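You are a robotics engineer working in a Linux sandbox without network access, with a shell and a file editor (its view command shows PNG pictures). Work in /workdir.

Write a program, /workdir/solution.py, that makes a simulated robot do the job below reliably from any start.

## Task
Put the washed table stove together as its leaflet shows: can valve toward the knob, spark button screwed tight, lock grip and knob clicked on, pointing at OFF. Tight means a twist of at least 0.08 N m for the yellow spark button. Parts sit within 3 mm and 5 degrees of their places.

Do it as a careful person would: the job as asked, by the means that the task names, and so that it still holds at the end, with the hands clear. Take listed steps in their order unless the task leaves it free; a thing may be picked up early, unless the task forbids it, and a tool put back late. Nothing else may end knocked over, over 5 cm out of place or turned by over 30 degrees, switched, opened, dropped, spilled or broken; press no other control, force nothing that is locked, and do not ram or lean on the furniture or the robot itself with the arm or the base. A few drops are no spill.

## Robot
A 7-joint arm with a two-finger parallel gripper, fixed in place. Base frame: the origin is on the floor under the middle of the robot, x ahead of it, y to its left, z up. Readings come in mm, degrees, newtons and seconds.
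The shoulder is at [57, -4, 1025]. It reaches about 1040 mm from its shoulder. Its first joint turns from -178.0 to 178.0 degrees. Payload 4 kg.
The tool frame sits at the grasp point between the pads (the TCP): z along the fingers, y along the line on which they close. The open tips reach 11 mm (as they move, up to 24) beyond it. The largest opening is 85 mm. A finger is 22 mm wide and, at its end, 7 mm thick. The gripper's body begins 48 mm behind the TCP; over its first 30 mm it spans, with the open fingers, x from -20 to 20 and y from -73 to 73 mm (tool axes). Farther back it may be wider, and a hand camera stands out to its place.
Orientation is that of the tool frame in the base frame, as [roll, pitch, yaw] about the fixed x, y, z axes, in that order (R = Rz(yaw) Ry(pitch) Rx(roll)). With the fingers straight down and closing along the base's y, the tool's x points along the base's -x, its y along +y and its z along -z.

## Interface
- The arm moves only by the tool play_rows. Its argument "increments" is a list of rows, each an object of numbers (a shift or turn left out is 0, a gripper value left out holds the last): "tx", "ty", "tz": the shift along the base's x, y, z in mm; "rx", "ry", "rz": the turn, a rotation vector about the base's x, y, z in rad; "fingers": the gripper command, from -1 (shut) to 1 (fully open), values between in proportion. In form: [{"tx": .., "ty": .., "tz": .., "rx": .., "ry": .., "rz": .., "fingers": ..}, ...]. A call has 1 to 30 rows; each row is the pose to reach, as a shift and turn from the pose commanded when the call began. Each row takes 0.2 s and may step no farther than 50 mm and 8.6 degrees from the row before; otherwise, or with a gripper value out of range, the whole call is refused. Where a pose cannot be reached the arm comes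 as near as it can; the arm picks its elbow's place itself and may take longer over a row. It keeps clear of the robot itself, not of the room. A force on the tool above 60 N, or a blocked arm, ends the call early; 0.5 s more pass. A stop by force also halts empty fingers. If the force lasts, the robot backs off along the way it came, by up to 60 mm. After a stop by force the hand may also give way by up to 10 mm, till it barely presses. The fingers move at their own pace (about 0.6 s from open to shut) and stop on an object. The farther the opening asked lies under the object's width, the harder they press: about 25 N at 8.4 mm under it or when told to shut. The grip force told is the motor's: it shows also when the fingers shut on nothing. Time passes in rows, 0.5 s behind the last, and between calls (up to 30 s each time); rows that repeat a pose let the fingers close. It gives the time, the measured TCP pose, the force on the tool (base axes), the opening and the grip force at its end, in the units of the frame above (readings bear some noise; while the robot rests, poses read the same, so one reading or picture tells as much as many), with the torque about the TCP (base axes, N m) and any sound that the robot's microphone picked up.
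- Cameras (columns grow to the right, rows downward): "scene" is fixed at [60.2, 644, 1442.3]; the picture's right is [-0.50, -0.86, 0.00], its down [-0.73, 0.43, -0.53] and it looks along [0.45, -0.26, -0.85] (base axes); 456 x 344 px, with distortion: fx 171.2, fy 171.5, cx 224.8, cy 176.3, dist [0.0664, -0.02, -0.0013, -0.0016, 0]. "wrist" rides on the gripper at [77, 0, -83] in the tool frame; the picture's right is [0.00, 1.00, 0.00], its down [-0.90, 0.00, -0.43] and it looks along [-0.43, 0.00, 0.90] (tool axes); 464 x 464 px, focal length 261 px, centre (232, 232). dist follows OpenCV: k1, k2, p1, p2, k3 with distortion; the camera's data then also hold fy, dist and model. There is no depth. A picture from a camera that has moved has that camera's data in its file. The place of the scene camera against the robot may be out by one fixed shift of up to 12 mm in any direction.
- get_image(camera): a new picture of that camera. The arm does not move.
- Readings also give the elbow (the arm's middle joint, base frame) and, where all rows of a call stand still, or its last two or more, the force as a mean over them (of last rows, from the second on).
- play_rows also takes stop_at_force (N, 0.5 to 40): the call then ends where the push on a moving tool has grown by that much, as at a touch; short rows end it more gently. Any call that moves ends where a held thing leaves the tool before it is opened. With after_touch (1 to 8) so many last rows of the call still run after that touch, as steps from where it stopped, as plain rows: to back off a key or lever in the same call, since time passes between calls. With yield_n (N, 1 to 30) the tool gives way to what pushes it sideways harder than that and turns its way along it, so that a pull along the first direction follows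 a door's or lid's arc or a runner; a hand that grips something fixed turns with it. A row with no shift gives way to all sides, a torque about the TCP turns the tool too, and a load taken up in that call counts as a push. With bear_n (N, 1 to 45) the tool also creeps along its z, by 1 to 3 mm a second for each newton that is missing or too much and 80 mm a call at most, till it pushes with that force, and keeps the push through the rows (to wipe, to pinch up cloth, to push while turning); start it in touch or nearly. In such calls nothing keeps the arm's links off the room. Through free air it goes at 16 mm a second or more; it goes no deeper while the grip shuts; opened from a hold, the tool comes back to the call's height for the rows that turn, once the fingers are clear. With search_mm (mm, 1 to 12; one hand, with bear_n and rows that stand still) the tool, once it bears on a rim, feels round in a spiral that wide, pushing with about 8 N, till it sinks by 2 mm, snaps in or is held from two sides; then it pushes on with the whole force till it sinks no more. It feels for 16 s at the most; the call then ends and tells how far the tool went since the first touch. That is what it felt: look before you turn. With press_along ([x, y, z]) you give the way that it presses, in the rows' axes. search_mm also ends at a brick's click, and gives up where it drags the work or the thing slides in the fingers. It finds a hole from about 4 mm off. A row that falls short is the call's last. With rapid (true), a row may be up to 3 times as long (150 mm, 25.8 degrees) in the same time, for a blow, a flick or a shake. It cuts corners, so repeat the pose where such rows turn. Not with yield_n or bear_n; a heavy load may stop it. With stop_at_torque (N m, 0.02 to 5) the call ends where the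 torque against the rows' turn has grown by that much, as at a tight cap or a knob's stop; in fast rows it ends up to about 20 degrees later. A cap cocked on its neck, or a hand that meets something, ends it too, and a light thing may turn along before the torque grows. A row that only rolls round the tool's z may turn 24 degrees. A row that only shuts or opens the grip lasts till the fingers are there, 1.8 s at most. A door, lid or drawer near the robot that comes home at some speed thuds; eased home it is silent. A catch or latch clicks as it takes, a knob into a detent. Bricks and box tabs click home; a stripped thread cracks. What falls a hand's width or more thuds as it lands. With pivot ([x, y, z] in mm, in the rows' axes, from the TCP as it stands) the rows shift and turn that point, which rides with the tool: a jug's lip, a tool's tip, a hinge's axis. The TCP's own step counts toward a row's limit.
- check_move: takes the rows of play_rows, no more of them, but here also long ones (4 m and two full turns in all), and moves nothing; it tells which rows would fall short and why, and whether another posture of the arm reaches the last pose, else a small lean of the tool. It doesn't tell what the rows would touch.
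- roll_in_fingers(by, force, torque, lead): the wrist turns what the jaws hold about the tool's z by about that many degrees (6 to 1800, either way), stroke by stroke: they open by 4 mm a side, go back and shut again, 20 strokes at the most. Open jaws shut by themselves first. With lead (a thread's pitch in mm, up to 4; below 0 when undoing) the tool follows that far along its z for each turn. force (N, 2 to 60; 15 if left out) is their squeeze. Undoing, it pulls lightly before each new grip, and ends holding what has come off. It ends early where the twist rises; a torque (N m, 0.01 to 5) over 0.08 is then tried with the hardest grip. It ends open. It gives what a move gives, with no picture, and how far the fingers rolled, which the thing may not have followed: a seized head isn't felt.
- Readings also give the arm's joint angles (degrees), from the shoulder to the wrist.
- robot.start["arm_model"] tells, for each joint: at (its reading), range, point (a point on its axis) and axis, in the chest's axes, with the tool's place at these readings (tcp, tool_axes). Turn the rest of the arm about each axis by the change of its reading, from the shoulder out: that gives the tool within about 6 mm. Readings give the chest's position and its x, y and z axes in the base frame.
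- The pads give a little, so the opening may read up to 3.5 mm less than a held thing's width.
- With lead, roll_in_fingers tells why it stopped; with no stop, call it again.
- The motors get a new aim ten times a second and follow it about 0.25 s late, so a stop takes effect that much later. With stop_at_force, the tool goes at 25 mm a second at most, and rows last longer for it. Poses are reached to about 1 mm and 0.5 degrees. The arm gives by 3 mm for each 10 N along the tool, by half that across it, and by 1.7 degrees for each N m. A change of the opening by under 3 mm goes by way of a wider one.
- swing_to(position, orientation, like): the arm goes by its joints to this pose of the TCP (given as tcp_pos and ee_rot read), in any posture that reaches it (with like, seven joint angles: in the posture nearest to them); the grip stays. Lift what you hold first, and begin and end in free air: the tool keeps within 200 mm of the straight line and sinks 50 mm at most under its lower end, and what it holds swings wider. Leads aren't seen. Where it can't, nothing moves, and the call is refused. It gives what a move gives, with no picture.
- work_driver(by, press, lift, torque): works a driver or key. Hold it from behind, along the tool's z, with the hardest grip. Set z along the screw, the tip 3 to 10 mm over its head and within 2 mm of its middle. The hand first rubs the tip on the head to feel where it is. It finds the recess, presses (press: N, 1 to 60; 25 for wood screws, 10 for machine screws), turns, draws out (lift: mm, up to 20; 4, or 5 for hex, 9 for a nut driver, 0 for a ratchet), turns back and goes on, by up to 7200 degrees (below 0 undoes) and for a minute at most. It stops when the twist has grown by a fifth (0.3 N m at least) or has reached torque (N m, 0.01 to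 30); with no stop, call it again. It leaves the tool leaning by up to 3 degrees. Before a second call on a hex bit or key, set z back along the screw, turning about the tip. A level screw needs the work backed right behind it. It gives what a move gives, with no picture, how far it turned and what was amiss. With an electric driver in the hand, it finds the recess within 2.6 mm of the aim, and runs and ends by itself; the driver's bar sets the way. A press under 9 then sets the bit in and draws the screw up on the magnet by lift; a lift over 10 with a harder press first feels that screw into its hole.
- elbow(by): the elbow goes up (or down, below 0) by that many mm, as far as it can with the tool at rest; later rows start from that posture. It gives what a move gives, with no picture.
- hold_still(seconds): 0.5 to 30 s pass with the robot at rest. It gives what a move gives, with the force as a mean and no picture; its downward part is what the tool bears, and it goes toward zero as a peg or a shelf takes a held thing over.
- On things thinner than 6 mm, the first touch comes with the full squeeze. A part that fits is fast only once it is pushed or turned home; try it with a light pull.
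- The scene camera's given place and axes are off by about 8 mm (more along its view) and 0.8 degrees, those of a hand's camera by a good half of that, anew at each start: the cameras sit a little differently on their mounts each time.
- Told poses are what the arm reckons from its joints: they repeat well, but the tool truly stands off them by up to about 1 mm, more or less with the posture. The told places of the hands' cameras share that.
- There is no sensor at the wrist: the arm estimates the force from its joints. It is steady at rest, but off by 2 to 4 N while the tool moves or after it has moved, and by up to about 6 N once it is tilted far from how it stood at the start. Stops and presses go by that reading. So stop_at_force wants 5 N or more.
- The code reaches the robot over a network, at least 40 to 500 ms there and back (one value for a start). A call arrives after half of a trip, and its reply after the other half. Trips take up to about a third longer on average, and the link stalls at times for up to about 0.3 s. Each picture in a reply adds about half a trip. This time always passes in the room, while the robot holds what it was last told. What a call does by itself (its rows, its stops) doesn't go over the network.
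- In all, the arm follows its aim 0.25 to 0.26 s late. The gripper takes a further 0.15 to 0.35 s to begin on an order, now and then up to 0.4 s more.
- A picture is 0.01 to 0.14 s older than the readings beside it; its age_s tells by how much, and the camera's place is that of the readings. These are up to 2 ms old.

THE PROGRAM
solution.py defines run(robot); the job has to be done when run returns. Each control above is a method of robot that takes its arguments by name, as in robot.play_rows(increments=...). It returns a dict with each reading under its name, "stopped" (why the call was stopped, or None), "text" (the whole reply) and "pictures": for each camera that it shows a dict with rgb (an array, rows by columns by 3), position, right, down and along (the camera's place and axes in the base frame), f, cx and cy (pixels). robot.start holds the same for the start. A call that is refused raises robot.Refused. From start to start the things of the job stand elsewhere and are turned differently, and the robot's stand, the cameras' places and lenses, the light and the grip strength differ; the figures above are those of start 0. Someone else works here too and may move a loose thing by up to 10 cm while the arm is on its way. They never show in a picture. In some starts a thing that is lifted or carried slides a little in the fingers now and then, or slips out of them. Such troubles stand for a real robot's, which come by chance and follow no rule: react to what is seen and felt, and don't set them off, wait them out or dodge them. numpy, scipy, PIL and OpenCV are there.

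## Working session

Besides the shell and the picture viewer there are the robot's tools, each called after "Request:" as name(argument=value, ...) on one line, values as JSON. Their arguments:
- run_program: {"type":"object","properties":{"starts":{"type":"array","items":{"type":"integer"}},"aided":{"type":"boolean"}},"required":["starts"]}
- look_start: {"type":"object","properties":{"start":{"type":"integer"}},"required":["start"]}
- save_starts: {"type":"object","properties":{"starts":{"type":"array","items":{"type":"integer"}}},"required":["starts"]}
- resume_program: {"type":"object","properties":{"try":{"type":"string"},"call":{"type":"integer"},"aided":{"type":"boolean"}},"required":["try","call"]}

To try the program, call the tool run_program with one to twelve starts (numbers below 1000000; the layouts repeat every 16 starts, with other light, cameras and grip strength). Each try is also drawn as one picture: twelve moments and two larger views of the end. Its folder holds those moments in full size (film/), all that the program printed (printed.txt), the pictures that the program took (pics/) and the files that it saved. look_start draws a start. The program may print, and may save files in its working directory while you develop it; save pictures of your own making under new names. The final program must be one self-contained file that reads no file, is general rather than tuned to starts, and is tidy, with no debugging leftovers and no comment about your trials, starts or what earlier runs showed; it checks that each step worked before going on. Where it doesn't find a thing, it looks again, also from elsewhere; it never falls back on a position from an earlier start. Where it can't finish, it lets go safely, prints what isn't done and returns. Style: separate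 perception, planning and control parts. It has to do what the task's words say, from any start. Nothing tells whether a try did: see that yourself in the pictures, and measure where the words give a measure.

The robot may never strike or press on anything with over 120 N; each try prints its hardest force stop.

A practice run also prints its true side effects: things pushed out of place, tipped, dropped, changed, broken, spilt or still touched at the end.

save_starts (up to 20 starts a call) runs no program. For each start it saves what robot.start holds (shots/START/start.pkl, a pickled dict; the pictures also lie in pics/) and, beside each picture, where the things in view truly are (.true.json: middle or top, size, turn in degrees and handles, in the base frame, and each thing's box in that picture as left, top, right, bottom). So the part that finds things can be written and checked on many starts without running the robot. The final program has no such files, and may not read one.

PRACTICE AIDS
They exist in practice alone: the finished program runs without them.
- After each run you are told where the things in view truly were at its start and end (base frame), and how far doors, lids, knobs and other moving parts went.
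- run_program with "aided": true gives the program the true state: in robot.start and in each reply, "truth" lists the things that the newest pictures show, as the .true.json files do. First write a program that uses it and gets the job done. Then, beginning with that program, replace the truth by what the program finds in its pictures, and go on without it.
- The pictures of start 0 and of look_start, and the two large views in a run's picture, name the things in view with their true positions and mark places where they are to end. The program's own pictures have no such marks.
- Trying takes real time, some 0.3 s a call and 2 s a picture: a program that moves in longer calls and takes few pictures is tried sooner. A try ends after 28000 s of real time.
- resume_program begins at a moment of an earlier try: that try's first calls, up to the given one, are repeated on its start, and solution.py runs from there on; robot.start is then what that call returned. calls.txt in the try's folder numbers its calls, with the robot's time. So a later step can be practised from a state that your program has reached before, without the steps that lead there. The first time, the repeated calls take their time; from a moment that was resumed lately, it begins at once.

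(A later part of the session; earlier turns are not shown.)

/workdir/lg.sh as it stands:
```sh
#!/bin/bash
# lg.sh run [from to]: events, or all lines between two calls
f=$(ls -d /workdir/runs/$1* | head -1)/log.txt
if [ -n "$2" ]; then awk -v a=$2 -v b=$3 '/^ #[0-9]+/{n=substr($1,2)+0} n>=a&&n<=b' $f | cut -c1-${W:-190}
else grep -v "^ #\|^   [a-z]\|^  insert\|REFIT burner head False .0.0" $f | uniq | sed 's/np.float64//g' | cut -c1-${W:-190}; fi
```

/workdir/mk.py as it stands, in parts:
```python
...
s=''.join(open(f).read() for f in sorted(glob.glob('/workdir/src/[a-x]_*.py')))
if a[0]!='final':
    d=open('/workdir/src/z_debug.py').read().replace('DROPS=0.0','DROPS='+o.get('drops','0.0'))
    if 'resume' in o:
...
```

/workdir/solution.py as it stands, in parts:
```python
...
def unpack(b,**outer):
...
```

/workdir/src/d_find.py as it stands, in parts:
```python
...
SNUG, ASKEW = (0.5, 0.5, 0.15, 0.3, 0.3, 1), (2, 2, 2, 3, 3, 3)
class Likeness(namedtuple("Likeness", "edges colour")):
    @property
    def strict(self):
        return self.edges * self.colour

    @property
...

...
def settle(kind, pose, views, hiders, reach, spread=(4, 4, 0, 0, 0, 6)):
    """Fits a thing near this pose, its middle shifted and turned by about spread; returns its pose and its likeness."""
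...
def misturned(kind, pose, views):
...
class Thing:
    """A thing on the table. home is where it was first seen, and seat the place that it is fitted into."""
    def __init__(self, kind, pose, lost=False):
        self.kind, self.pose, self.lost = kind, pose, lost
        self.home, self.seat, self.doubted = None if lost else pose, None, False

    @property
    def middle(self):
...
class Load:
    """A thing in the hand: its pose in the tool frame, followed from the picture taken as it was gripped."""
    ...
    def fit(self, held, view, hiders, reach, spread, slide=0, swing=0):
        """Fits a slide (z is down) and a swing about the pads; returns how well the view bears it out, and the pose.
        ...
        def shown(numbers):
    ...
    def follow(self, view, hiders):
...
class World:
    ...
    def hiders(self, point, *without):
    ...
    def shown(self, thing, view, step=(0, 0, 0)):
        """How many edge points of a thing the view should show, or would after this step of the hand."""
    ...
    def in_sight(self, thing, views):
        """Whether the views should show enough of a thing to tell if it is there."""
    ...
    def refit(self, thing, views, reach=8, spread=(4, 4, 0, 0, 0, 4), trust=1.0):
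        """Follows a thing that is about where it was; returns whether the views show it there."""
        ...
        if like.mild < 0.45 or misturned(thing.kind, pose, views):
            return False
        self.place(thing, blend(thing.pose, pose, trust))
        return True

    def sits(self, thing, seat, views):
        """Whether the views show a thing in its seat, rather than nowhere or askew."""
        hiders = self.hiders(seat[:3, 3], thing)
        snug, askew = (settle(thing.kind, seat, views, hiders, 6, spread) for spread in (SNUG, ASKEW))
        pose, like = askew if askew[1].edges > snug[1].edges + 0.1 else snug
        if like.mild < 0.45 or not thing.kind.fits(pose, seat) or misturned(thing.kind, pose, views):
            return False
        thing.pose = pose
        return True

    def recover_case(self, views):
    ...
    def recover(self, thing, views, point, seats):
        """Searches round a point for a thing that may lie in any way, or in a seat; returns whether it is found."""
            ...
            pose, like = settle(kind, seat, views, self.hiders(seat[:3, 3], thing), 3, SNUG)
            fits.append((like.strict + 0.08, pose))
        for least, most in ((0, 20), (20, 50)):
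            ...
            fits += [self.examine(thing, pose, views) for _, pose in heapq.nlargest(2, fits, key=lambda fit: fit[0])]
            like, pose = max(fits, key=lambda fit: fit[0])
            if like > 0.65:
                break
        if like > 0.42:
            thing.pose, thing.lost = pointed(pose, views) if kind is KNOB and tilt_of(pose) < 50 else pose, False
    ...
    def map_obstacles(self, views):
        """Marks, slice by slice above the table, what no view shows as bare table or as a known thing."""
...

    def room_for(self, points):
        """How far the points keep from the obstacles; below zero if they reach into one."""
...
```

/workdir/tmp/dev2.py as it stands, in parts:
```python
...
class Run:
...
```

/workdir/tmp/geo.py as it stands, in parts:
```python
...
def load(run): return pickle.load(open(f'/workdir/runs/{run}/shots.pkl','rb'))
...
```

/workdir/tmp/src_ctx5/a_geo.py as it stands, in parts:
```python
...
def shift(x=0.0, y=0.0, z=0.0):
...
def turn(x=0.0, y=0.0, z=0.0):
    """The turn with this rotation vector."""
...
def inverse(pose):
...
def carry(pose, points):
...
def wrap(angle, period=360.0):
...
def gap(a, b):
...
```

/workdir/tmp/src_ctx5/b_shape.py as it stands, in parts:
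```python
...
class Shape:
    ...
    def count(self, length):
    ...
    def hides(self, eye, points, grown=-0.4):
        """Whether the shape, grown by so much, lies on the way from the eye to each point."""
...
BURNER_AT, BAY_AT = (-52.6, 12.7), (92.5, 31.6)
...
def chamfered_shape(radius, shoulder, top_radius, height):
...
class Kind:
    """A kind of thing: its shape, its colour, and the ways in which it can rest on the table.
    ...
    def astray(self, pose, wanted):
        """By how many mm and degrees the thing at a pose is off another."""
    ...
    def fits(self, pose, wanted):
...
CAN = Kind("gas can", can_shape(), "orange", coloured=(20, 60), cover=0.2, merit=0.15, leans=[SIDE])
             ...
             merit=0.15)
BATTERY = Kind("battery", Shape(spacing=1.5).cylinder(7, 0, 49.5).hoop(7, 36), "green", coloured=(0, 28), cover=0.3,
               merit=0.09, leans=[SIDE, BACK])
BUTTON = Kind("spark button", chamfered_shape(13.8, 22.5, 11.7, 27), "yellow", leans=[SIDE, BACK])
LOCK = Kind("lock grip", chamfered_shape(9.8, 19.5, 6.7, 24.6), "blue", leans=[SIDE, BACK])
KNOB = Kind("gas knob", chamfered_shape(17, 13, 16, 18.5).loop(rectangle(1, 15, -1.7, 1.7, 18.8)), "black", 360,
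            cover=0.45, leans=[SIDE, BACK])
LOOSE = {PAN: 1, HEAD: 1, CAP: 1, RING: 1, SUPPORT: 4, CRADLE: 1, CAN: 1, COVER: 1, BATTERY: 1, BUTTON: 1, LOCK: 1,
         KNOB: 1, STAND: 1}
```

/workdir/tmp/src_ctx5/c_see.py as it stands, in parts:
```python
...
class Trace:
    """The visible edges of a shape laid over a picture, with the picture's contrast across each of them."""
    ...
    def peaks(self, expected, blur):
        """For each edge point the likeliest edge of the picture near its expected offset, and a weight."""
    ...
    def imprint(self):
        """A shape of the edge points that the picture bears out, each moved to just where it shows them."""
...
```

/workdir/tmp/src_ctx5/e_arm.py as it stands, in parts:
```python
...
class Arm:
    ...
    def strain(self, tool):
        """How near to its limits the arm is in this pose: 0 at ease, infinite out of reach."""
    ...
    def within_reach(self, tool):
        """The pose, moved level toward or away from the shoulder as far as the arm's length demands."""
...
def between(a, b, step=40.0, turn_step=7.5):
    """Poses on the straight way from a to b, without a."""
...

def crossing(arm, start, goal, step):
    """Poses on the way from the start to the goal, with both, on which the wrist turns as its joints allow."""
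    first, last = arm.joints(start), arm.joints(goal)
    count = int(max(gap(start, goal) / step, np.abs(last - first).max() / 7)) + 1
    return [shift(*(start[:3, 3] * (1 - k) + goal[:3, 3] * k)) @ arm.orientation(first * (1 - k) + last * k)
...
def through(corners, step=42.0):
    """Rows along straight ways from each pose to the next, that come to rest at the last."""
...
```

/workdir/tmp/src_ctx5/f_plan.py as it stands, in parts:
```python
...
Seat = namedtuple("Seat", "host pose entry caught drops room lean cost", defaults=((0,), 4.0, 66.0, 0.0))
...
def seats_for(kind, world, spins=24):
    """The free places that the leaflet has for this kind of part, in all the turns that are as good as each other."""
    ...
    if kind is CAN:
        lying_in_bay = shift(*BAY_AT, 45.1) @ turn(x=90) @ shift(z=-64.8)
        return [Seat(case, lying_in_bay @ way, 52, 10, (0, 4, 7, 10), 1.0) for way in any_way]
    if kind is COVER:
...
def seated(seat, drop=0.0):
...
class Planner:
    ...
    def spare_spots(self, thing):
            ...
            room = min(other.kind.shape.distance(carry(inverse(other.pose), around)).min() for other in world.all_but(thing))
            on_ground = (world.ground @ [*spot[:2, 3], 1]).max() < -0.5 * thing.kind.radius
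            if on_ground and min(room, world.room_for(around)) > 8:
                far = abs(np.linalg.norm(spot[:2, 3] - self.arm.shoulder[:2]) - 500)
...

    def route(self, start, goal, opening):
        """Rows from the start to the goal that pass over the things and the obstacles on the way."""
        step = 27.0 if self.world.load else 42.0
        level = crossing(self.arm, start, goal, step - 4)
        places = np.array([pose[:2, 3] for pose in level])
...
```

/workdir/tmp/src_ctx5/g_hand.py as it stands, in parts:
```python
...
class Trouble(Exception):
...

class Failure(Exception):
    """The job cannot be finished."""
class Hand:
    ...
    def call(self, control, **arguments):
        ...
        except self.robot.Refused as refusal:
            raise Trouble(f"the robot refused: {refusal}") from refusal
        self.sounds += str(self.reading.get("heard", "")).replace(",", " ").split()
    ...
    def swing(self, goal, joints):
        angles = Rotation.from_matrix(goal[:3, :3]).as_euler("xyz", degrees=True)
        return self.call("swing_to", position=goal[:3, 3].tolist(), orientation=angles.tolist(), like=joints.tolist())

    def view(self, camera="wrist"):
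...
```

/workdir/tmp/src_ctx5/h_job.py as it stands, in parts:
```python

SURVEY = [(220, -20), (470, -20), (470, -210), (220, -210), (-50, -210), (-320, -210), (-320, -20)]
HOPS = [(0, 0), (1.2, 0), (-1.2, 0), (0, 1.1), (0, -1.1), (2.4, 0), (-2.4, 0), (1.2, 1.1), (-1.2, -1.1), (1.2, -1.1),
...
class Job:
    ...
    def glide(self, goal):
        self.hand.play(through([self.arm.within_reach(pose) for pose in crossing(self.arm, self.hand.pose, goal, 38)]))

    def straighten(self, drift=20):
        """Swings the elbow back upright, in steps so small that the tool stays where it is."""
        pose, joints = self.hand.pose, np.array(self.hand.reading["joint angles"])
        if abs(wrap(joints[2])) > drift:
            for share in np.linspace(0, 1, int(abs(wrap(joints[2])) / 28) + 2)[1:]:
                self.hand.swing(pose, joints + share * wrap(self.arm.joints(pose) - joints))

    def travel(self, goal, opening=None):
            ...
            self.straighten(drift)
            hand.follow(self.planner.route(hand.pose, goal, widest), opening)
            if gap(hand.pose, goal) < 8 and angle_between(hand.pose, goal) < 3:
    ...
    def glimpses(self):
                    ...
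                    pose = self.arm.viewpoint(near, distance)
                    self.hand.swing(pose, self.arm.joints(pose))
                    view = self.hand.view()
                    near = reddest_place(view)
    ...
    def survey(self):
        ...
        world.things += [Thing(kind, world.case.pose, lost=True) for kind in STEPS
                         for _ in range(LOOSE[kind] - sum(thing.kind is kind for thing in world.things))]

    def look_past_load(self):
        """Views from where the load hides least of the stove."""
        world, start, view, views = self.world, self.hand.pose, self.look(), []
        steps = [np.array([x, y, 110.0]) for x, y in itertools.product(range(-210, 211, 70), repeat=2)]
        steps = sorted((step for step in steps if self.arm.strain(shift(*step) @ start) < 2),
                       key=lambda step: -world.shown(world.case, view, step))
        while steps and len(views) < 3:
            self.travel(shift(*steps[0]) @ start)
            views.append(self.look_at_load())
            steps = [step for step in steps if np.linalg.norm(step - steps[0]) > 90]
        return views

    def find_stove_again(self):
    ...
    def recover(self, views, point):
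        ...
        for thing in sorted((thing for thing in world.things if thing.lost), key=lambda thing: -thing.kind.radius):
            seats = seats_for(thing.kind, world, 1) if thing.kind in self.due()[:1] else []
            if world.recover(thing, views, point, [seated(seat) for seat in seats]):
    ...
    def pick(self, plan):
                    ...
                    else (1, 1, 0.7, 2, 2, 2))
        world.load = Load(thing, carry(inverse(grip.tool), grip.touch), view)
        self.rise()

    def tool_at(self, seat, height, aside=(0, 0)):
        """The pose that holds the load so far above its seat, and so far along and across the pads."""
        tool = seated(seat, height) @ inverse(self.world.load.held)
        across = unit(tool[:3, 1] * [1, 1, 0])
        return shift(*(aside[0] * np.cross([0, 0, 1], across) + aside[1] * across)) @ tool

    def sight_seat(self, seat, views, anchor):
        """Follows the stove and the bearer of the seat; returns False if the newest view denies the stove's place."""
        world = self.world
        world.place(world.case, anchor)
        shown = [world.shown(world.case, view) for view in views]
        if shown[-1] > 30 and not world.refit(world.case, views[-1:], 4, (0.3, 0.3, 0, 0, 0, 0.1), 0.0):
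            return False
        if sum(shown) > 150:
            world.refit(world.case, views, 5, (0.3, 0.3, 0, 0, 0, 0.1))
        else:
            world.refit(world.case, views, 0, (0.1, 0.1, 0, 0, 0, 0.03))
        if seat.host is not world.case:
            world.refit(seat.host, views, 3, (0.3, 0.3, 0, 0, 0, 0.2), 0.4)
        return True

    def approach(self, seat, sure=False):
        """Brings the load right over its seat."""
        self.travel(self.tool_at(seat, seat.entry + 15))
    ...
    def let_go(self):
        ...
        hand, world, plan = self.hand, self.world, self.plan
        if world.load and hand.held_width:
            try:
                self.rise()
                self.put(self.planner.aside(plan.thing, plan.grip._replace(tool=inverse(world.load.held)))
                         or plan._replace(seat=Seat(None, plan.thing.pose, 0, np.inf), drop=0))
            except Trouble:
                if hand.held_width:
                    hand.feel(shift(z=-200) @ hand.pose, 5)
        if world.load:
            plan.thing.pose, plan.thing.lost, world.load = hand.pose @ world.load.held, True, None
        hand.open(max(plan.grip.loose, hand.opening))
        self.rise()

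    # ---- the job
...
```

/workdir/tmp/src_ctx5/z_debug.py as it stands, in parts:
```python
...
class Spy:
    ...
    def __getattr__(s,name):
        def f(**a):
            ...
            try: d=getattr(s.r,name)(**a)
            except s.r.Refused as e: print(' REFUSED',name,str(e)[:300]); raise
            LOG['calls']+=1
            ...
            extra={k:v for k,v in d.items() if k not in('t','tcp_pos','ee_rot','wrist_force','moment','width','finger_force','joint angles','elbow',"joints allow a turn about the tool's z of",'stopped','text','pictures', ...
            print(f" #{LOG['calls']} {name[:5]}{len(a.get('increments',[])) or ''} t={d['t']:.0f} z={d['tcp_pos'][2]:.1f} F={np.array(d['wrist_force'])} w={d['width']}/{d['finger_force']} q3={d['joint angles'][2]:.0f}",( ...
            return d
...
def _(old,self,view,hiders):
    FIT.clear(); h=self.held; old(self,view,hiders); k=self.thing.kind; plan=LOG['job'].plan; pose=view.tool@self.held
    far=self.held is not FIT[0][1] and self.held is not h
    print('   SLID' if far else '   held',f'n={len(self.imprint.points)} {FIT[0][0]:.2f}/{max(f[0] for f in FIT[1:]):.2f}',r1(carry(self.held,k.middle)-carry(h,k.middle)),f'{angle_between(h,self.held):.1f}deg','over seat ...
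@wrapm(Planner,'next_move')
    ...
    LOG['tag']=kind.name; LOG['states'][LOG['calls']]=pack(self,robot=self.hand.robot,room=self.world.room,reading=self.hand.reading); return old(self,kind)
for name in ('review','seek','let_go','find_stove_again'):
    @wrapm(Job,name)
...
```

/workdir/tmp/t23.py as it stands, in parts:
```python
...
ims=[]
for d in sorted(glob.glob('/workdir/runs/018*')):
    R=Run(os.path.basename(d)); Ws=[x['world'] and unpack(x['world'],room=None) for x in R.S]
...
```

View /workdir/tmp/v.png

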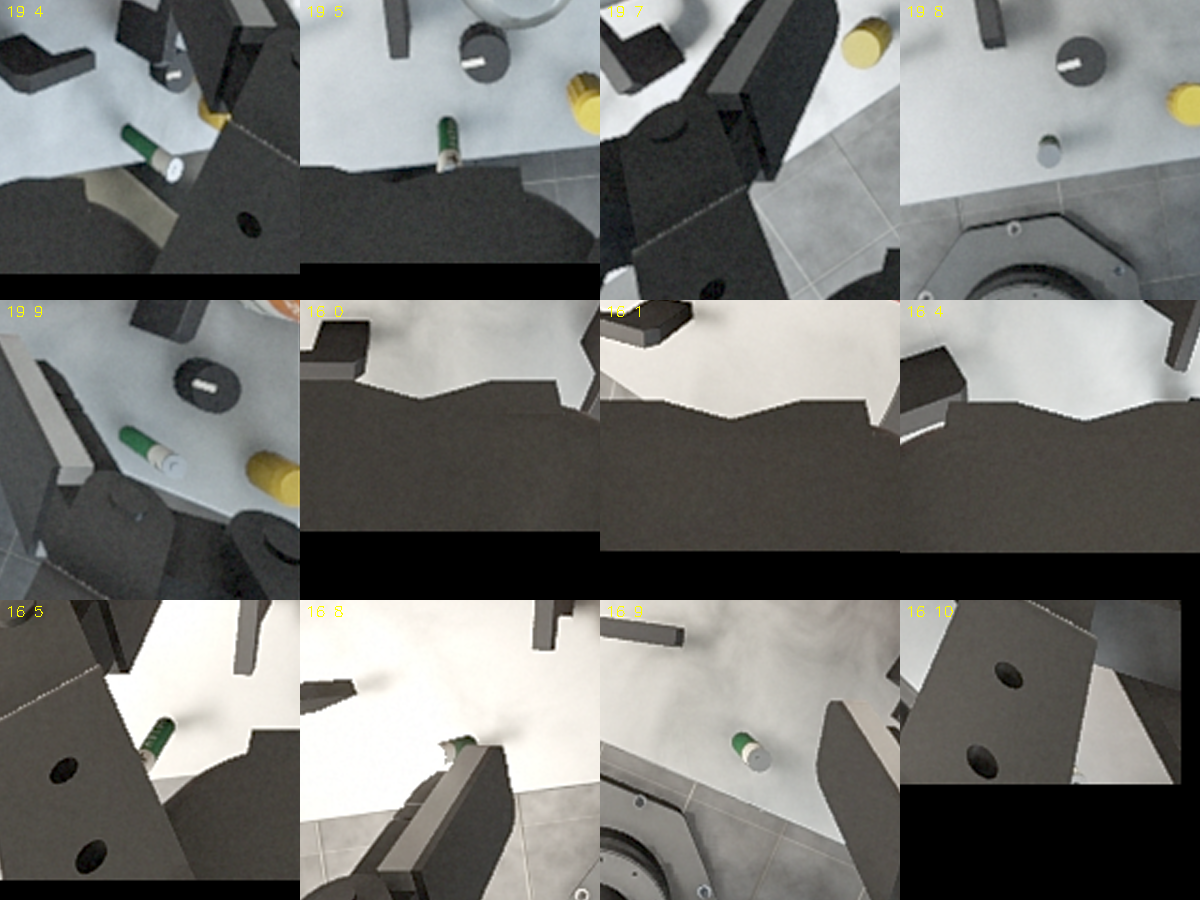

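```bash
cd /workdir/tmp && cat > t25.py <<'EOF'
# likeness of each seat, empty or filled, in unloaded views near it; with the share of hidden known edges that still show
from dev2 import *
def through_it(kind,pose,views,hiders):
    seen=total=0
    for view in views:
        for shape,place in hiders:
            tr=Trace(view,view.camera,shape,place,[h for h in hiders if h[1] is not place],3.5)
            if not len(tr.points): continue
            hid=kind.shape.hides(carry(inverse(pose),view.camera[:3,3]),carry(inverse(pose)@place,tr.points),-1.0)
            off,st=tr.peaks(np.zeros(len(tr.points)),0.8); on=st*(np.abs(off)<tr.slack)
            seen+=on[hid].sum(); total+=hid.sum()
    return seen/(total+5),total
out={}
for d in sorted(glob.glob('/workdir/runs/018*'))[int(sys.argv[1])::2]:
    R=Run(os.path.basename(d)); WL=unpack(R.D['last'],room=None)
    if d[-2:] in('19','23'): continue
    Ws=[x['world'] and unpack(x['world'],room=None) for x in R.S]
    for i,W in enumerate(Ws):
        if not W or not W.things or W.load: continue
        v=None
        for th,fin in zip(W.things,WL.things):
            if not fin.seat: continue
            pose=W.case.pose@inverse(WL.case.pose)@fin.pose; mid=carry(pose,th.kind.middle)
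            cam=R.S[i]['told']; 
            if np.linalg.norm(cam[:3,3]-mid)>330 or np.linalg.norm(cam[:3,3]-mid)<150: continue
            filled=np.linalg.norm(th.middle-mid)<4
            due=next((k for k in STEPS if any(t.kind is k and not t.seat for t in W.things)),KNOB)
            if not filled and STEPS.index(th.kind)>STEPS.index(due)+(1 if th.kind not in(BATTERY,LOCK,KNOB) else 9): continue
            if filled and any(t.seat and t.kind is HELD_BY.get(th.kind) and t is not th for t in W.things): continue
            v=v or R.view(R.calls[i],W)
            if not W.in_sight(Thing(th.kind,pose),[v]) and not filled or filled and not W.in_sight(th,[v]): continue
            h=W.hiders(mid,th); p,l=settle(th.kind,pose,[v],h,3,SNUG); a,n=through_it(th.kind,p,[v],h)
            out.setdefault((th.kind.name,filled),[]).append((l.edges,l.colour,a,n))
pickle.dump(out,open(f'/tmp/o{sys.argv[1]}.pkl','wb'))
EOF
export OMP_NUM_THREADS=1; (timeout 560 python t25.py 0 & timeout 560 python t25.py 1; wait); python - <<'EOF'
import pickle,numpy as np
np.set_printoptions(precision=2,suppress=True,linewidth=200)
A,B=[pickle.load(open(f'/tmp/o{k}.pkl','rb')) for k in (0,1)]
for k in sorted({*A,*B}):
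    e=np.array(A.get(k,[])+B.get(k,[])); q=[2,10,50,90,98]
    print(f'{k[0]:13}',int(k[1]),f'{len(e):4}','strict',np.percentile(e[:,0]*e[:,1],q),'thru',np.percentile(e[:,2],q),'diff',np.percentile(e[:,0]*e[:,1]-e[:,2],q),'n',np.median(e[:,3]))
EOF
```

```text
battery       0   90 strict [0.03 0.06 0.11 0.3  0.41] thru [0.   0.24 0.5  0.62 0.67] diff [-0.56 -0.52 -0.29  0.02  0.11] n 10.0
battery       1   10 strict [0.26 0.27 0.34 0.81 0.83] thru [0.02 0.03 0.09 0.15 0.19] diff [0.09 0.18 0.28 0.67 0.7 ] n 10.5
burner cap    0    8 strict [0.01 0.01 0.02 0.03 0.03] thru [0.71 0.74 0.77 0.79 0.8 ] diff [-0.77 -0.77 -0.76 -0.72 -0.69] n 81.0
burner cap    1  110 strict [0.61 0.69 0.82 0.86 0.88] thru [0.06 0.08 0.15 0.28 0.34] diff [0.33 0.48 0.65 0.75 0.79] n 92.5
burner head   0    9 strict [0.12 0.16 0.24 0.29 0.3 ] thru [0.56 0.59 0.64 0.72 0.78] diff [-0.65 -0.49 -0.41 -0.32 -0.31] n 117.0
burner head   1   10 strict [0.69 0.7  0.75 0.83 0.84] thru [0.13 0.21 0.24 0.32 0.36] diff [0.41 0.44 0.49 0.59 0.64] n 123.0
can cover     0   24 strict [0.03 0.04 0.11 0.2  0.26] thru [0.45 0.46 0.57 0.68 0.78] diff [-0.75 -0.6  -0.44 -0.35 -0.28] n 376.0
can cover     1   79 strict [0.49 0.57 0.72 0.81 0.84] thru [0.01 0.01 0.04 0.08 0.18] diff [0.41 0.51 0.65 0.77 0.8 ] n 336.0
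can cradle    0   32 strict [0.   0.   0.   0.02 0.07] thru [0.   0.   0.28 0.34 0.39] diff [-0.39 -0.34 -0.28  0.02  0.06] n 4.0
can cradle    1   30 strict [0.06 0.1  0.54 0.73 0.78] thru [0.   0.   0.   0.07 0.15] diff [-0.01  0.07  0.54  0.72  0.74] n 2.0
drip pan      0    1 strict [0.03 0.03 0.03 0.03 0.03] thru [0.65 0.65 0.65 0.65 0.65] diff [-0.63 -0.63 -0.63 -0.63 -0.63] n 11.0
drip pan      1   20 strict [0.79 0.8  0.85 0.89 0.91] thru [0.09 0.12 0.3  0.68 0.84] diff [0.03 0.2  0.55 0.71 0.73] n 90.0
gas can       0   28 strict [0.   0.   0.   0.02 0.07] thru [0.07 0.18 0.43 0.6  0.67] diff [-0.67 -0.59 -0.43 -0.18 -0.04] n 147.5
gas can       1   13 strict [0.75 0.82 0.88 0.9  0.9 ] thru [0.1  0.11 0.18 0.27 0.34] diff [0.5  0.53 0.69 0.76 0.8 ] n 160.0
gas knob      0  129 strict [0.   0.   0.01 0.02 0.08] thru [0.   0.37 0.63 0.78 0.81] diff [-0.79 -0.76 -0.62 -0.36  0.03] n 34.0
gas knob      1   25 strict [0.5  0.56 0.64 0.73 0.75] thru [0.   0.   0.03 0.15 0.28] diff [0.32 0.48 0.6  0.72 0.73] n 34.0
lock grip     0  110 strict [0.   0.   0.01 0.02 0.03] thru [0.25 0.43 0.61 0.74 0.81] diff [-0.8  -0.73 -0.61 -0.41 -0.25] n 34.0
lock grip     1   47 strict [0.31 0.51 0.69 0.76 0.8 ] thru [0.04 0.06 0.15 0.3  0.38] diff [0.2  0.36 0.49 0.62 0.65] n 37.0
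pot support   0  101 strict [0.05 0.08 0.18 0.4  0.57] thru [0.27 0.43 0.63 0.77 0.85] diff [-0.71 -0.6  -0.42 -0.15  0.08] n 34.0
pot support   1  322 strict [0.43 0.53 0.67 0.78 0.83] thru [0.01 0.02 0.07 0.18 0.27] diff [0.32 0.43 0.59 0.69 0.75] n 33.5
spark button  0   11 strict [0.01 0.01 0.01 0.02 0.02] thru [0.51 0.66 0.75 0.81 0.82] diff [-0.81 -0.81 -0.74 -0.64 -0.49] n 100.0
spark button  1   62 strict [0.62 0.7  0.79 0.83 0.85] thru [0.09 0.11 0.18 0.28 0.35] diff [0.32 0.49 0.59 0.67 0.69] n 104.0
wind ring     0   12 strict [0.02 0.03 0.04 0.13 0.18] thru [0. 0. 0. 0. 0.] diff [0.02 0.03 0.04 0.13 0.18] n 0.0
wind ring     1  145 strict [0.49 0.62 0.75 0.83 0.87] thru [0. 0. 0. 0. 0.] diff [0.49 0.62 0.75 0.83 0.87] n 0.0
```

```bash
cd /workdir && grep -n "REFUSED" runs/018_start*/log.txt | cut -c1-260 | head; n=$(grep -n REFUSED runs/018_start23/log.txt | head -1 | cut -d: -f1); sed -n "$((n-12)),$((n+14))p" runs/018_start23/log.txt | cut -c1-170; cat runs/018_start23/calls.txt | sed -n 225,232p | cut -c1-200; W=150 ./lg.sh 018_start16 184 196
```

```text
runs/018_start23/log.txt:338: REFUSED swing_to it found no way there; nothing moved
runs/018_start23/log.txt:343: REFUSED swing_to it found no way there; nothing moved
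runs/018_start23/log.txt:351: REFUSED swing_to it found no way there; nothing moved
runs/018_start23/log.txt:356: REFUSED swing_to it found no way there; nothing moved
runs/018_start23/log.txt:360: REFUSED swing_to it found no way there; nothing moved
runs/018_start23/log.txt:364: REFUSED swing_to it found no way there; nothing moved
runs/018_start23/log.txt:368: REFUSED swing_to it found no way there; nothing moved
runs/018_start23/log.txt:372: REFUSED swing_to it found no way there; nothing moved
runs/018_start23/log.txt:376: REFUSED swing_to it found no way there; nothing moved
runs/018_start23/log.txt:380: REFUSED swing_to it found no way there; nothing moved
 #208 pic
   held n=47 0.43/0.52 [0.0, -0.0, 0.0] 0.0deg over seat [0.4, 1.8, 12.7] err [-2.6, -0.6, -5.2] tilt 0.4/15
 #209 play_4 t=344 z=868.4 F=[-0.6  0.7  0.1] w=12.0/39.3 q3=10  
 #210 play_12 t=346 z=866.0 F=[ 0.4 -0.8  1.2] w=12.0/38.8 q3=10 stopped in row 7: the force on the tool changed by as much as was aske 
 #211 pic
   held n=47 0.50/0.56 [0.0, 0.0, 0.0] 0.0deg over seat [0.0, -0.8, 12.6] err [-3.0, -0.3, -5.3] tilt 0.5/14
  INSERT pot support False 14 calls
 #212 play_4 t=348 z=880.8 F=[-0.8 -1.3  0.5] w=12.0/38.8 q3=9  
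 #213 play_2 t=349 z=894.7 F=[-0.8 -1.1 -0.2] w=12.0/39.0 q3=9  
  FIND_STOVE_AGAIN #213
 #214 pic
 #215 play_15 t=354 z=1005.1 F=[ 0.3 -2.2 -1.1] w=12.0/39.0 q3=33  
 REFUSED swing_to it found no way there; nothing moved
pot support: the robot refused: it found no way there; nothing moved
  LET_GO #215
 #216 play_4 t=355 z=1020.0 F=[-1.7 -1.8 -1.9] w=12.0/38.7 q3=38  
 #217 play_2 t=356 z=1020.0 F=[-0.9 -1.9 -0.9] w=12.0/38.7 q3=38  
 REFUSED swing_to it found no way there; nothing moved
 #218 play_30 t=364 z=869.7 F=[ 0.1 -0.8  0.8] w=12.0/39.1 q3=34  
 #219 play_10 t=366 z=820.1 F=[-0.7 -2.5  0.1] w=12.0/38.5 q3=33  
 #220 play_3 t=368 z=820.2 F=[-0.7 -2.6  1.1] w=16.8/0.0 q3=33  {'heard': 'thud, thud, thud, thud'}
 #221 play_4 t=369 z=835.6 F=[ 0.6 -1.6 -0.3] w=16.8/0.0 q3=33  {'heard': 'thud'}
 #222 play_5 t=371 z=916.4 F=[-2.3 -1.8 -0.2] w=16.8/0.2 q3=35  
  REVIEW #222
 #223 swing t=373 z=916.2 F=[-0.8 -3.   0. ] w=16.8/0.1 q3=16  
 REFUSED swing_to it found no way there; nothing moved
pot support: the robot refused: it found no way there; nothing moved
225 387.6 s play_rows
226 389.1 s play_rows
227 390.1 s play_rows
228 395.0 s play_rows
229 396.5 s play_rows
230 397.6 s play_rows
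231 403.5 s play_rows
232 405.3 s play_rows
 #184 play_3 t=341 z=910.3 F=[-1.9 -0.4  2.6] w=84.9/0.0 q3=1  
 #185 pic
   refit stove case True [0.83, 1.0] [-0.2, -0.2, 0.0, 0.0, 0.0, 0.0] err [0.6, -0.7, 2.7] tilt 0.0/0
   sits pot support True [0.6, 1.0] [0.3, 0.3] [0.59, 1.0] [0.9, 1.1] err [0.2, 0.4, -0.8] tilt 0.1/0
PLAN #185 pot support 0s cost 1.1 grip 0.1 w11.5/19.5 lean 15>15 tilt 0>0 drop 0  [132.3, -166.1, 24.0]
 #186 play_10 t=345 z=897.7 F=[-1.7 -2.   1. ] w=19.1/0.0 q3=-17  
 #187 pic
   refit pot support True [0.84, 1.0] [0.1, -0.2, 0.0, 0.0, 0.0, -0.1] err [0.6, -0.4, -0.2] tilt 0.0/0
 #188 play_4 t=346 z=825.9 F=[-2.7 -2.8  0.6] w=19.1/0.0 q3=-18  
 #189 pic
   refit pot support True [0.81, 1.0] [0.2, 0.1, 0.0, 0.0, 0.0, 0.2] err [0.7, -0.2, -0.2] tilt 0.0/0
 #190 play_2 t=348 z=820.5 F=[-3.1 -2.5 -0.2] w=19.1/0.0 q3=-18  
 #191 play_8 t=350 z=803.2 F=[-2.8 -3.1 -0.4] w=19.1/0.0 q3=-17 stopped in row 7: the force on the tool changed by as much as was aske 
 #192 play_3 t=351 z=803.3 F=[-2.8 -3.3 -0.5] w=19.1/0.2 q3=-17  
pot support: the fingers did not get hold of it
  LET_GO #192
 #193 play_3 t=352 z=803.3 F=[-2.9 -3.1 -0.5] w=19.1/0.2 q3=-17  
 #194 play_4 t=354 z=818.8 F=[-0.6 -2.7 -1. ] w=19.1/0.0 q3=-18  
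 #195 play_5 t=355 z=911.1 F=[-3.  -1.2  0.2] w=19.1/0.1 q3=-18  
  REVIEW #195
 #196 play_8 t=358 z=937.9 F=[ 1.3 -0.7  2.1] w=85.1/0.1 q3=-10  
```

```bash
cd /workdir && python - <<'EOF'
import re
def sub(f,a,b,n=1):
    p='src/'+f; s=open(p).read(); assert s.count(a)==n,(f,a,s.count(a)); open(p,'w').write(s.replace(a,b))
# models
sub('b_shape.py','"green", coloured=(0, 28)','"green", coloured=(0, 26)')
sub('b_shape.py','LOCK = Kind("lock grip", chamfered_shape(9.8, 19.5, 6.7, 24.6), "blue", leans','LOCK = Kind("lock grip", chamfered_shape(9.8, 19.5, 6.7, 24.6), "blue", merit=0.14, leans')
# perception
sub('d_find.py','''        self.home, self.seat, self.doubted = None if lost else pose, None, False
''','''        self.home, self.seat, self.doubted, self.carried = None if lost else pose, None, False, False
''')
sub('d_find.py','''    def sits(self, thing, seat, views):''','''    def seen_through(self, thing, pose, views):
        """Whether the views show the edges that a thing at this pose would hide."""
        hiders, on_edge = self.hiders(carry(pose, thing.kind.middle), thing), []
        for view, (shape, place) in itertools.product(views, hiders):
            trace = Trace(view, view.camera, shape, place, [other for other in hiders if other[1] is not place], 3.5)
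            offsets, strength = trace.peaks(np.zeros(len(trace.points)), 0.8)
            back = inverse(pose)
            hidden = thing.kind.shape.hides(carry(back, view.camera[:3, 3]), carry(back @ place, trace.points), -1.0)
            on_edge.extend((strength * (np.abs(offsets) < trace.slack))[hidden])
        return np.sum(on_edge) > 0.42 * (len(on_edge) + 5)

    def sits(self, thing, seat, views):''')
sub('d_find.py','''            return False
        thing.pose = pose
        return True

    def recover_case''','''            return False
        if like.edges < 0.7 and self.seen_through(thing, pose, views):
            return False
        thing.pose = pose
        return True

    def recover_case''')
sub('d_find.py','''            like, pose = max(fits, key=lambda fit: fit[0])
            if like > 0.65:
                break
''','''            like, pose = next((like, pose) for like, pose in sorted(fits, key=lambda fit: -fit[0])
                              if not 0.42 < like < 0.75 or not self.seen_through(thing, pose, views))
            if like > 0.65:
                break
''')
# planning
sub('e_arm.py','''def crossing(arm, start, goal, step):
    """Poses on the way from the start to the goal, with both, on which the wrist turns as its joints allow."""
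    first, last = arm.joints(start), arm.joints(goal)
''','''def crossing(arm, start, roll, goal, step):
    """Poses from the start, where the last joint reads roll, to the goal, on which the wrist turns as its joints allow."""
    first, last = arm.joints(start), arm.joints(goal)
    first[6] = roll + wrap(first[6] - roll)
''')
sub('f_plan.py','def route(self, start, goal, opening):','def route(self, start, roll, goal, opening):')
sub('f_plan.py','crossing(self.arm, start, goal, step - 4)','crossing(self.arm, start, roll, goal, step - 4)')
sub('f_plan.py','''shift(*BAY_AT, 45.1) @ turn(x=90) @ shift(z=-64.8)
        return [Seat(case, lying_in_bay @ way, 52, 10, (0, 4, 7, 10), 1.0)''','''shift(*BAY_AT, 44.3) @ turn(x=90) @ shift(z=-64.8)
        return [Seat(case, lying_in_bay @ way, 53, 10, (0, 4, 8, 11), 1.0)''')
sub('f_plan.py','''            on_ground = (world.ground @ [*spot[:2, 3], 1]).max() < -0.5 * thing.kind.radius
            if on_ground and min(room, world.room_for(around)) > 8:''','''            if world.over_table(spot[:3, 3], 0.5 * thing.kind.radius) and min(room, world.room_for(around)) > 8:''')
sub('d_find.py','''    def room_for(self, points):''','''    def over_table(self, point, margin):
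        """Whether a point is, by this margin, within the outline of where the things first stood."""
        return (self.ground @ [*point[:2], 1]).max() < -margin

    def room_for(self, points):''')
# control
sub('g_hand.py','''class Failure(Exception):''','''class Refusal(Trouble):
    """The robot would not make a move."""


class Failure(Exception):''')
sub('g_hand.py','raise Trouble(f"the robot refused: {refusal}")','raise Refusal(f"the robot refused: {refusal}")')
sub('g_hand.py','''    @property
    def force(self):
        return np.array(self.reading["wrist_force"], float)
''','''    @property
    def joints(self):
        return np.array(self.reading["joint angles"], float)
''')
sub('g_hand.py','''        angles = Rotation.from_matrix(goal[:3, :3]).as_euler("xyz", degrees=True)
        return self.call("swing_to", position=goal[:3, 3].tolist(), orientation=angles.tolist(), like=joints.tolist())
''','''        """Goes to a pose in about this posture; returns whether the robot found a way."""
        angles = Rotation.from_matrix(goal[:3, :3]).as_euler("xyz", degrees=True)
        try:
            self.call("swing_to", position=goal[:3, 3].tolist(), orientation=angles.tolist(), like=joints.tolist())
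        except Refusal:
            return False
        return True
''')
sub('h_job.py','SURVEY = [(220, -20), (470, -20), (470, -210), (220, -210), (-50, -210), (-320, -210), (-320, -20)]',
 'SURVEY = [(220, -20), (470, -20), (470, -210), (340, -260), (220, -210), (85, -260), (-50, -210), (-185, -260),\n          (-320, -210), (-320, -20)]')
sub('h_job.py','''        self.hand.play(through([self.arm.within_reach(pose) for pose in crossing(self.arm, self.hand.pose, goal, 38)]))
''','''        poses = crossing(self.arm, self.hand.pose, self.hand.joints[6], goal, 38)
        self.hand.play(through([self.arm.within_reach(pose) for pose in poses]))
''')
sub('h_job.py','''        pose, joints = self.hand.pose, np.array(self.hand.reading["joint angles"])
''','''        pose, joints = self.hand.pose, self.hand.joints
''')
sub('h_job.py','''                self.hand.swing(pose, joints + share * wrap(self.arm.joints(pose) - joints))
''','''                if not self.hand.swing(pose, joints + share * wrap(self.arm.joints(pose) - joints)):
                    return
''')
sub('h_job.py','self.planner.route(hand.pose, goal, widest)','self.planner.route(hand.pose, hand.joints[6], goal, widest)')
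sub('h_job.py','''                    self.hand.swing(pose, self.arm.joints(pose))
''','''                    if not self.hand.swing(pose, self.arm.joints(pose)):
                        self.glide(pose)
''')
sub('h_job.py','''                         for _ in range(LOOSE[kind] - sum(thing.kind is kind for thing in world.things))]
''','''                         for _ in range(LOOSE[kind] - sum(thing.kind is kind for thing in world.things))]
        for thing in world.things:
            if thing.lost:
                with contextlib.suppress(Trouble, Failure):
                    self.seek(thing)
                world.map_obstacles(views)
''')
sub('h_job.py','''        steps = sorted((step for step in steps if self.arm.strain(shift(*step) @ start) < 2),
                       key=lambda step: -world.shown(world.case, view, step))
''','''        steps = [step for step in steps if self.arm.strain(shift(*step) @ start) < 1
                 and world.over_table(start[:3, 3] + step, 30)]
        steps.sort(key=lambda step: -world.shown(world.case, view, step))
''')
sub('h_job.py','''np.linalg.norm(step - steps[0]) > 90]
        return views
''','''np.linalg.norm(step - steps[0]) > 90]
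        return views or [view]
''')
sub('h_job.py','if thing.kind in self.due()[:1] else []','if thing.carried and thing.kind in self.due()[:1] else []')
sub('h_job.py','''        world.load = Load(thing, carry(inverse(grip.tool), grip.touch), view)
''','''        world.load, thing.carried = Load(thing, carry(inverse(grip.tool), grip.touch), view), True
''')
sub('h_job.py','''        self.rise()
        hand.open(85)

    def screw''','''        self.rise()
        hand.open(85)
        if plan.thing.kind is CAN and seat.host:
            self.centre(plan)

    def centre(self, plan):
        """Pinches the can again if it has dropped askew into its cradle, and draws it to the middle."""
        hand, world, can = self.hand, self.world, plan.thing
        for _ in range(3):
            views = [self.look()]
            world.refit(world.case, views, 5, (0.5, 0.5, 0, 0, 0, 0.2), 0.5)
            place, tool = seated(plan.seat), seated(plan.seat, plan.drop) @ plan.grip.tool
            if not world.refit(can, views, 6, (2, 2, 0.3, 0.3, 0.3, 0.5)) or CAN.astray(can.pose, place)[0] < 1.2:
                return
            start = shift(*(place[:3, 2] * ((can.middle - carry(place, CAN.middle)) @ place[:3, 2]))) @ tool
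            hand.follow(through([hand.pose, shift(z=25) @ start], 25), plan.grip.loose)
            if not hand.feel(start, 3) and hand.grip(plan.grip.width):
                hand.move(tool)
                hand.move(tool)
            hand.open(plan.grip.loose)
            can.pose = place
            self.rise()
            hand.open(85)

    def screw''')
sub('h_job.py','''        if world.load and hand.held_width:
            try:
                self.rise()
                self.put(self.planner.aside(plan.thing, plan.grip._replace(tool=inverse(world.load.held)))
                         or plan._replace(seat=Seat(None, plan.thing.pose, 0, np.inf), drop=0))
            except Trouble:
                if hand.held_width:
                    hand.feel(shift(z=-200) @ hand.pose, 5)
        if world.load:
''','''        if world.load and hand.held_width:
            back = plan._replace(seat=Seat(None, plan.thing.pose, 0, np.inf), drop=0)
            for choice in (self.planner.aside(plan.thing, plan.grip._replace(tool=inverse(world.load.held))), back):
                if choice and hand.held_width:
                    with contextlib.suppress(Trouble):
                        self.rise()
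                        self.put(choice)
        if world.load and hand.held_width:
            level = (plan.thing.middle - carry(hand.pose @ world.load.held, plan.thing.kind.middle))[:2]
            hand.play(between(hand.pose, shift(*level) @ hand.pose, 5), stop_at_force=8.0)
            hand.feel(shift(z=world.table - hand.pose[2, 3]) @ hand.pose, 5)
        if world.load:
''')
# debug
sub('z_debug.py','''    far=self.held is not FIT[0][1] and self.held is not h
    print('   SLID' if far else '   held',f'n={len(self.imprint.points)} {FIT[0][0]:.2f}/{max(f[0] for f in FIT[1:]):.2f}\'''','''    far=any(self.held is f[1] for f in FIT[2:])
    print('   SLID' if far else '   held',f'n={len(self.imprint.points)} {max(f[0] for f in FIT[:2]):.2f}/{max(f[0] for f in FIT[2:]):.2f}\'''')
sub('z_debug.py','''q3={d['joint angles'][2]:.0f}"''','''q3={d['joint angles'][2]:.0f} q7={d['joint angles'][6]:.0f}"''')
sub('z_debug.py','''print(' REFUSED',name,str(e)[:300]); raise''','''print(' REFUSED',name,str(e)[:300],LOG['job'].hand.reading['joint angles'],{k:r1(v) for k,v in a.items() if k!='increments'}); raise''')
sub('z_debug.py',"('review','seek','let_go','find_stove_again')","('review','seek','let_go','find_stove_again','centre')")
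sub('z_debug.py','''EX=[]
''','''@wrapm(World,'seen_through')
def _(old,self,thing,pose,views):
    r=old(self,thing,pose,views)
    if r: print('   SEEN THROUGH',thing.kind.name,err(thing.kind,pose))
    return r
EX=[]
''')
EOF
grep -n "\.force\|hand.force" src/*.py; cat /tmp/smoke.py | head -50
```

```text
import os,pickle,sys
os.chdir('/tmp'); g={'__name__':'solution'}
exec(open('/workdir/solution.py').read(),g)
st=pickle.load(open('/workdir/shots/3/start.pkl','rb'))
class R:
    start=st
    class Refused(Exception): pass
    def get_image(s,camera): return {'pictures':st['pictures']}
    def swing_to(s,**a): return dict(st,stopped=None)
    def play_rows(s,**a): return dict(st,stopped=None)
g['run'](R())
print(open('log.txt').read()[-1500:])
```

```bash
cd /workdir && python - <<'EOF'
def sub(f,a,b,n=1):
    p='src/'+f; s=open(p).read(); assert s.count(a)==n,(f,a,s.count(a)); open(p,'w').write(s.replace(a,b))
sub('h_job.py','''            hand.follow(through([hand.pose, shift(z=25) @ start], 25), plan.grip.loose)
            if not hand.feel(start, 3) and''','''            self.travel(start, plan.grip.loose)
            if not hand.feel(start, 4) and''')
sub('d_find.py','''        if like.mild < 0.45 or not thing.kind.fits(pose, seat) or misturned(thing.kind, pose, views):
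            return False
        if like.edges < 0.7 and self.seen_through(thing, pose, views):
            return False
''','''        if (like.mild < 0.45 or not thing.kind.fits(pose, seat) or misturned(thing.kind, pose, views)
                or like.edges < 0.7 and self.seen_through(thing, pose, views)):
            return False
''')
EOF
python mk.py dev drops=0.12 && OMP_NUM_THREADS=1 timeout 400 python /tmp/smoke.py 2>&1 | tail -8 | cut -c1-200
cd tmp && cat > t26.py <<'EOF'
# offline check of recover/sits with the see-through test, on the recorded false seat of start 19
from dev2 import *
R=Run('018_start19'); 
L=open(R.dir+'/log.txt').read().split('\n'); n=next(i for i,l in enumerate(L) if 'RECOVER battery True' in l); print(L[n][:200])
calls=[int(l.split()[0][1:]) for l in L[:n] if l.endswith(' pic')][-3:]
W=R.world(calls[-1]); views=[R.view(c,W) for c in calls]; b=next(t for t in W.things if t.kind is BATTERY); seat=seated(seats_for(BATTERY,W,1)[0])
print(W.seen_through(b,seat,views),W.sits(b,seat,views),W.recover(b,views,seat[:3,3],[seat]),r1(carry(inverse(W.case.pose),b.middle)))
EOF
OMP_NUM_THREADS=1 timeout 300 python t26.py
```

```text
2215 lines
 #133 swing t=0 z=1032.2 F=[0. 0. 0.] w=85.3/0.1 q3=2 q7=122  {'arm_model': "{'at': [60.24, 24.18, 2.36, 78.07, -0.99, 77.75, 122.13], 'range': [[-175.0, 175.0], [-126.0, 126.0], [-175.0, 175.0], [2.0
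 #134 play_24 t=0 z=1032.2 F=[0. 0. 0.] w=85.3/0.1 q3=2 q7=122  {'arm_model': "{'at': [60.24, 24.18, 2.36, 78.07, -0.99, 77.75, 122.13], 'range': [[-175.0, 175.0], [-126.0, 126.0], [-175.0, 175.0], [2
 #135 swing t=0 z=1032.2 F=[0. 0. 0.] w=85.3/0.1 q3=2 q7=122  {'arm_model': "{'at': [60.24, 24.18, 2.36, 78.07, -0.99, 77.75, 122.13], 'range': [[-175.0, 175.0], [-126.0, 126.0], [-175.0, 175.0], [2.0
 #136 play_24 t=0 z=1032.2 F=[0. 0. 0.] w=85.3/0.1 q3=2 q7=122  {'arm_model': "{'at': [60.24, 24.18, 2.36, 78.07, -0.99, 77.75, 122.13], 'range': [[-175.0, 175.0], [-126.0, 126.0], [-175.0, 175.0], [2
drip pan: the arm fell short
FAILED the drip pan could not be fitted
end: cpu 20 wall 17 rss 332

   RECOVER battery True 4s seats [np.float64(0.42)] [(0.07, 90), (0.07, 90), (0.07, 90), (0.01, 81), (0.01, 32), (0.01, 94)] at [61.7, -74.2, 55.3] err [25.4, 238.9, 30.4] tilt 0.0/0
False False True [61.8, -74.2, 55.3]
```

```bash
cd /workdir && python - <<'EOF'
def sub(f,a,b,n=1):
    p='src/'+f; s=open(p).read(); assert s.count(a)==n,(f,a,s.count(a)); open(p,'w').write(s.replace(a,b))
sub('d_find.py','self.home, self.seat, self.doubted, self.carried = None if lost else pose, None, False, False','self.home, self.seat, self.doubted = None if lost else pose, None, False')
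sub('h_job.py','if thing.carried and thing.kind in','if thing.kind in')
sub('h_job.py','world.load, thing.carried = Load(thing, carry(inverse(grip.tool), grip.touch), view), True','world.load = Load(thing, carry(inverse(grip.tool), grip.touch), view)')
sub('d_find.py','fits.append((like.strict + 0.08, pose))','fits.append((like.strict + (0.08 if gap(thing.pose, seat) < 10 else -0.08), pose))')
EOF
cd tmp; OMP_NUM_THREADS=1 timeout 300 python t26.py; grep -h "sits battery\|SITS" ../runs/018*/log.txt | cut -c1-120
```

```text
   RECOVER battery True 4s seats [np.float64(0.42)] [(0.07, 90), (0.07, 90), (0.07, 90), (0.01, 81), (0.01, 32), (0.01, 94)] at [61.7, -74.2, 55.3] err [25.4, 238.9, 30.4] tilt 0.0/0
False False False [-0.1, -0.4, 24.8]
   sits battery True [0.83, 0.5] [0.9, 0.1] [0.83, 1.0] [1.0, 0.1] err [0.5, -0.2, 0.0] tilt 0.0/0
   sits battery True [0.79, 1.0] [0.6, 0.1] [0.79, 1.0] [1.0, 0.5] err [0.6, -0.7, 0.4] tilt 0.0/0
   SITS spark button False [0.69, 1.0] [0.4, 0.1] [0.83, 1.0] [2.9, 2.3] err [-0.3, 0.6, 0.1] tilt 0.0/0
   sits battery True [0.81, 0.33] [0.3, 0.0] [0.82, 0.25] [0.5, 1.9] err [-1.3, -1.1, 0.3] tilt 0.0/0
   SITS spark button False [0.75, 1.0] [0.4, 0.1] [0.9, 1.0] [3.3, 2.0] err [-0.1, -1.5, 0.0] tilt 0.0/0
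   SITS pot support False [0.45, 1.0] [0.3, 0.3] [0.5, 1.0] [1.2, 1.8] err [-0.5, -0.9, -1.4] tilt 0.3/0
   SITS gas can False [0.89, 1.0] [2.8, 0.4] [0.88, 1.0] [3.1, 0.3] err [0.9, 2.0, -0.0] tilt 90.0/90
   SITS gas can False [0.83, 1.0] [2.7, 0.2] [0.84, 1.0] [2.9, 0.2] err [0.8, 1.8, -0.0] tilt 90.0/90
   sits battery True [0.83, 0.5] [0.5, 0.1] [0.83, 0.5] [0.6, 0.4] err [-0.6, -0.4, -0.9] tilt 0.0/0
   sits battery True [0.82, 0.33] [0.3, 0.0] [0.84, 0.33] [0.4, 0.1] err [1.7, -1.1, 0.2] tilt 0.0/0
   sits battery True [0.8, 1.0] [0.7, 0.1] [0.8, 1.0] [0.7, 0.6] err [0.4, -0.1, -0.1] tilt 0.0/0
   sits battery True [0.83, 0.33] [0.7, 0.1] [0.83, 0.33] [0.9, 0.5] err [-0.4, 0.2, -0.3] tilt 0.0/0
   SITS spark button False [0.71, 1.0] [0.3, 0.1] [0.87, 1.0] [2.8, 2.1] err [-0.3, 0.1, -0.5] tilt 0.0/0
   sits battery True [0.78, 0.33] [0.1, 0.0] [0.78, 0.25] [0.7, 0.9] err [-1.1, -0.3, -0.3] tilt 0.0/0
   sits battery True [0.83, 0.5] [0.6, 0.1] [0.83, 1.0] [0.9, 0.5] err [-0.5, 2.2, -0.3] tilt 0.0/0
   sits battery True [0.81, 0.33] [0.2, 0.0] [0.81, 0.25] [0.6, 1.3] err [-1.3, -0.7, 0.5] tilt 0.0/0
```

```bash
cd /workdir && python mk.py dev drops=0.12
```

```text
2215 lines
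```

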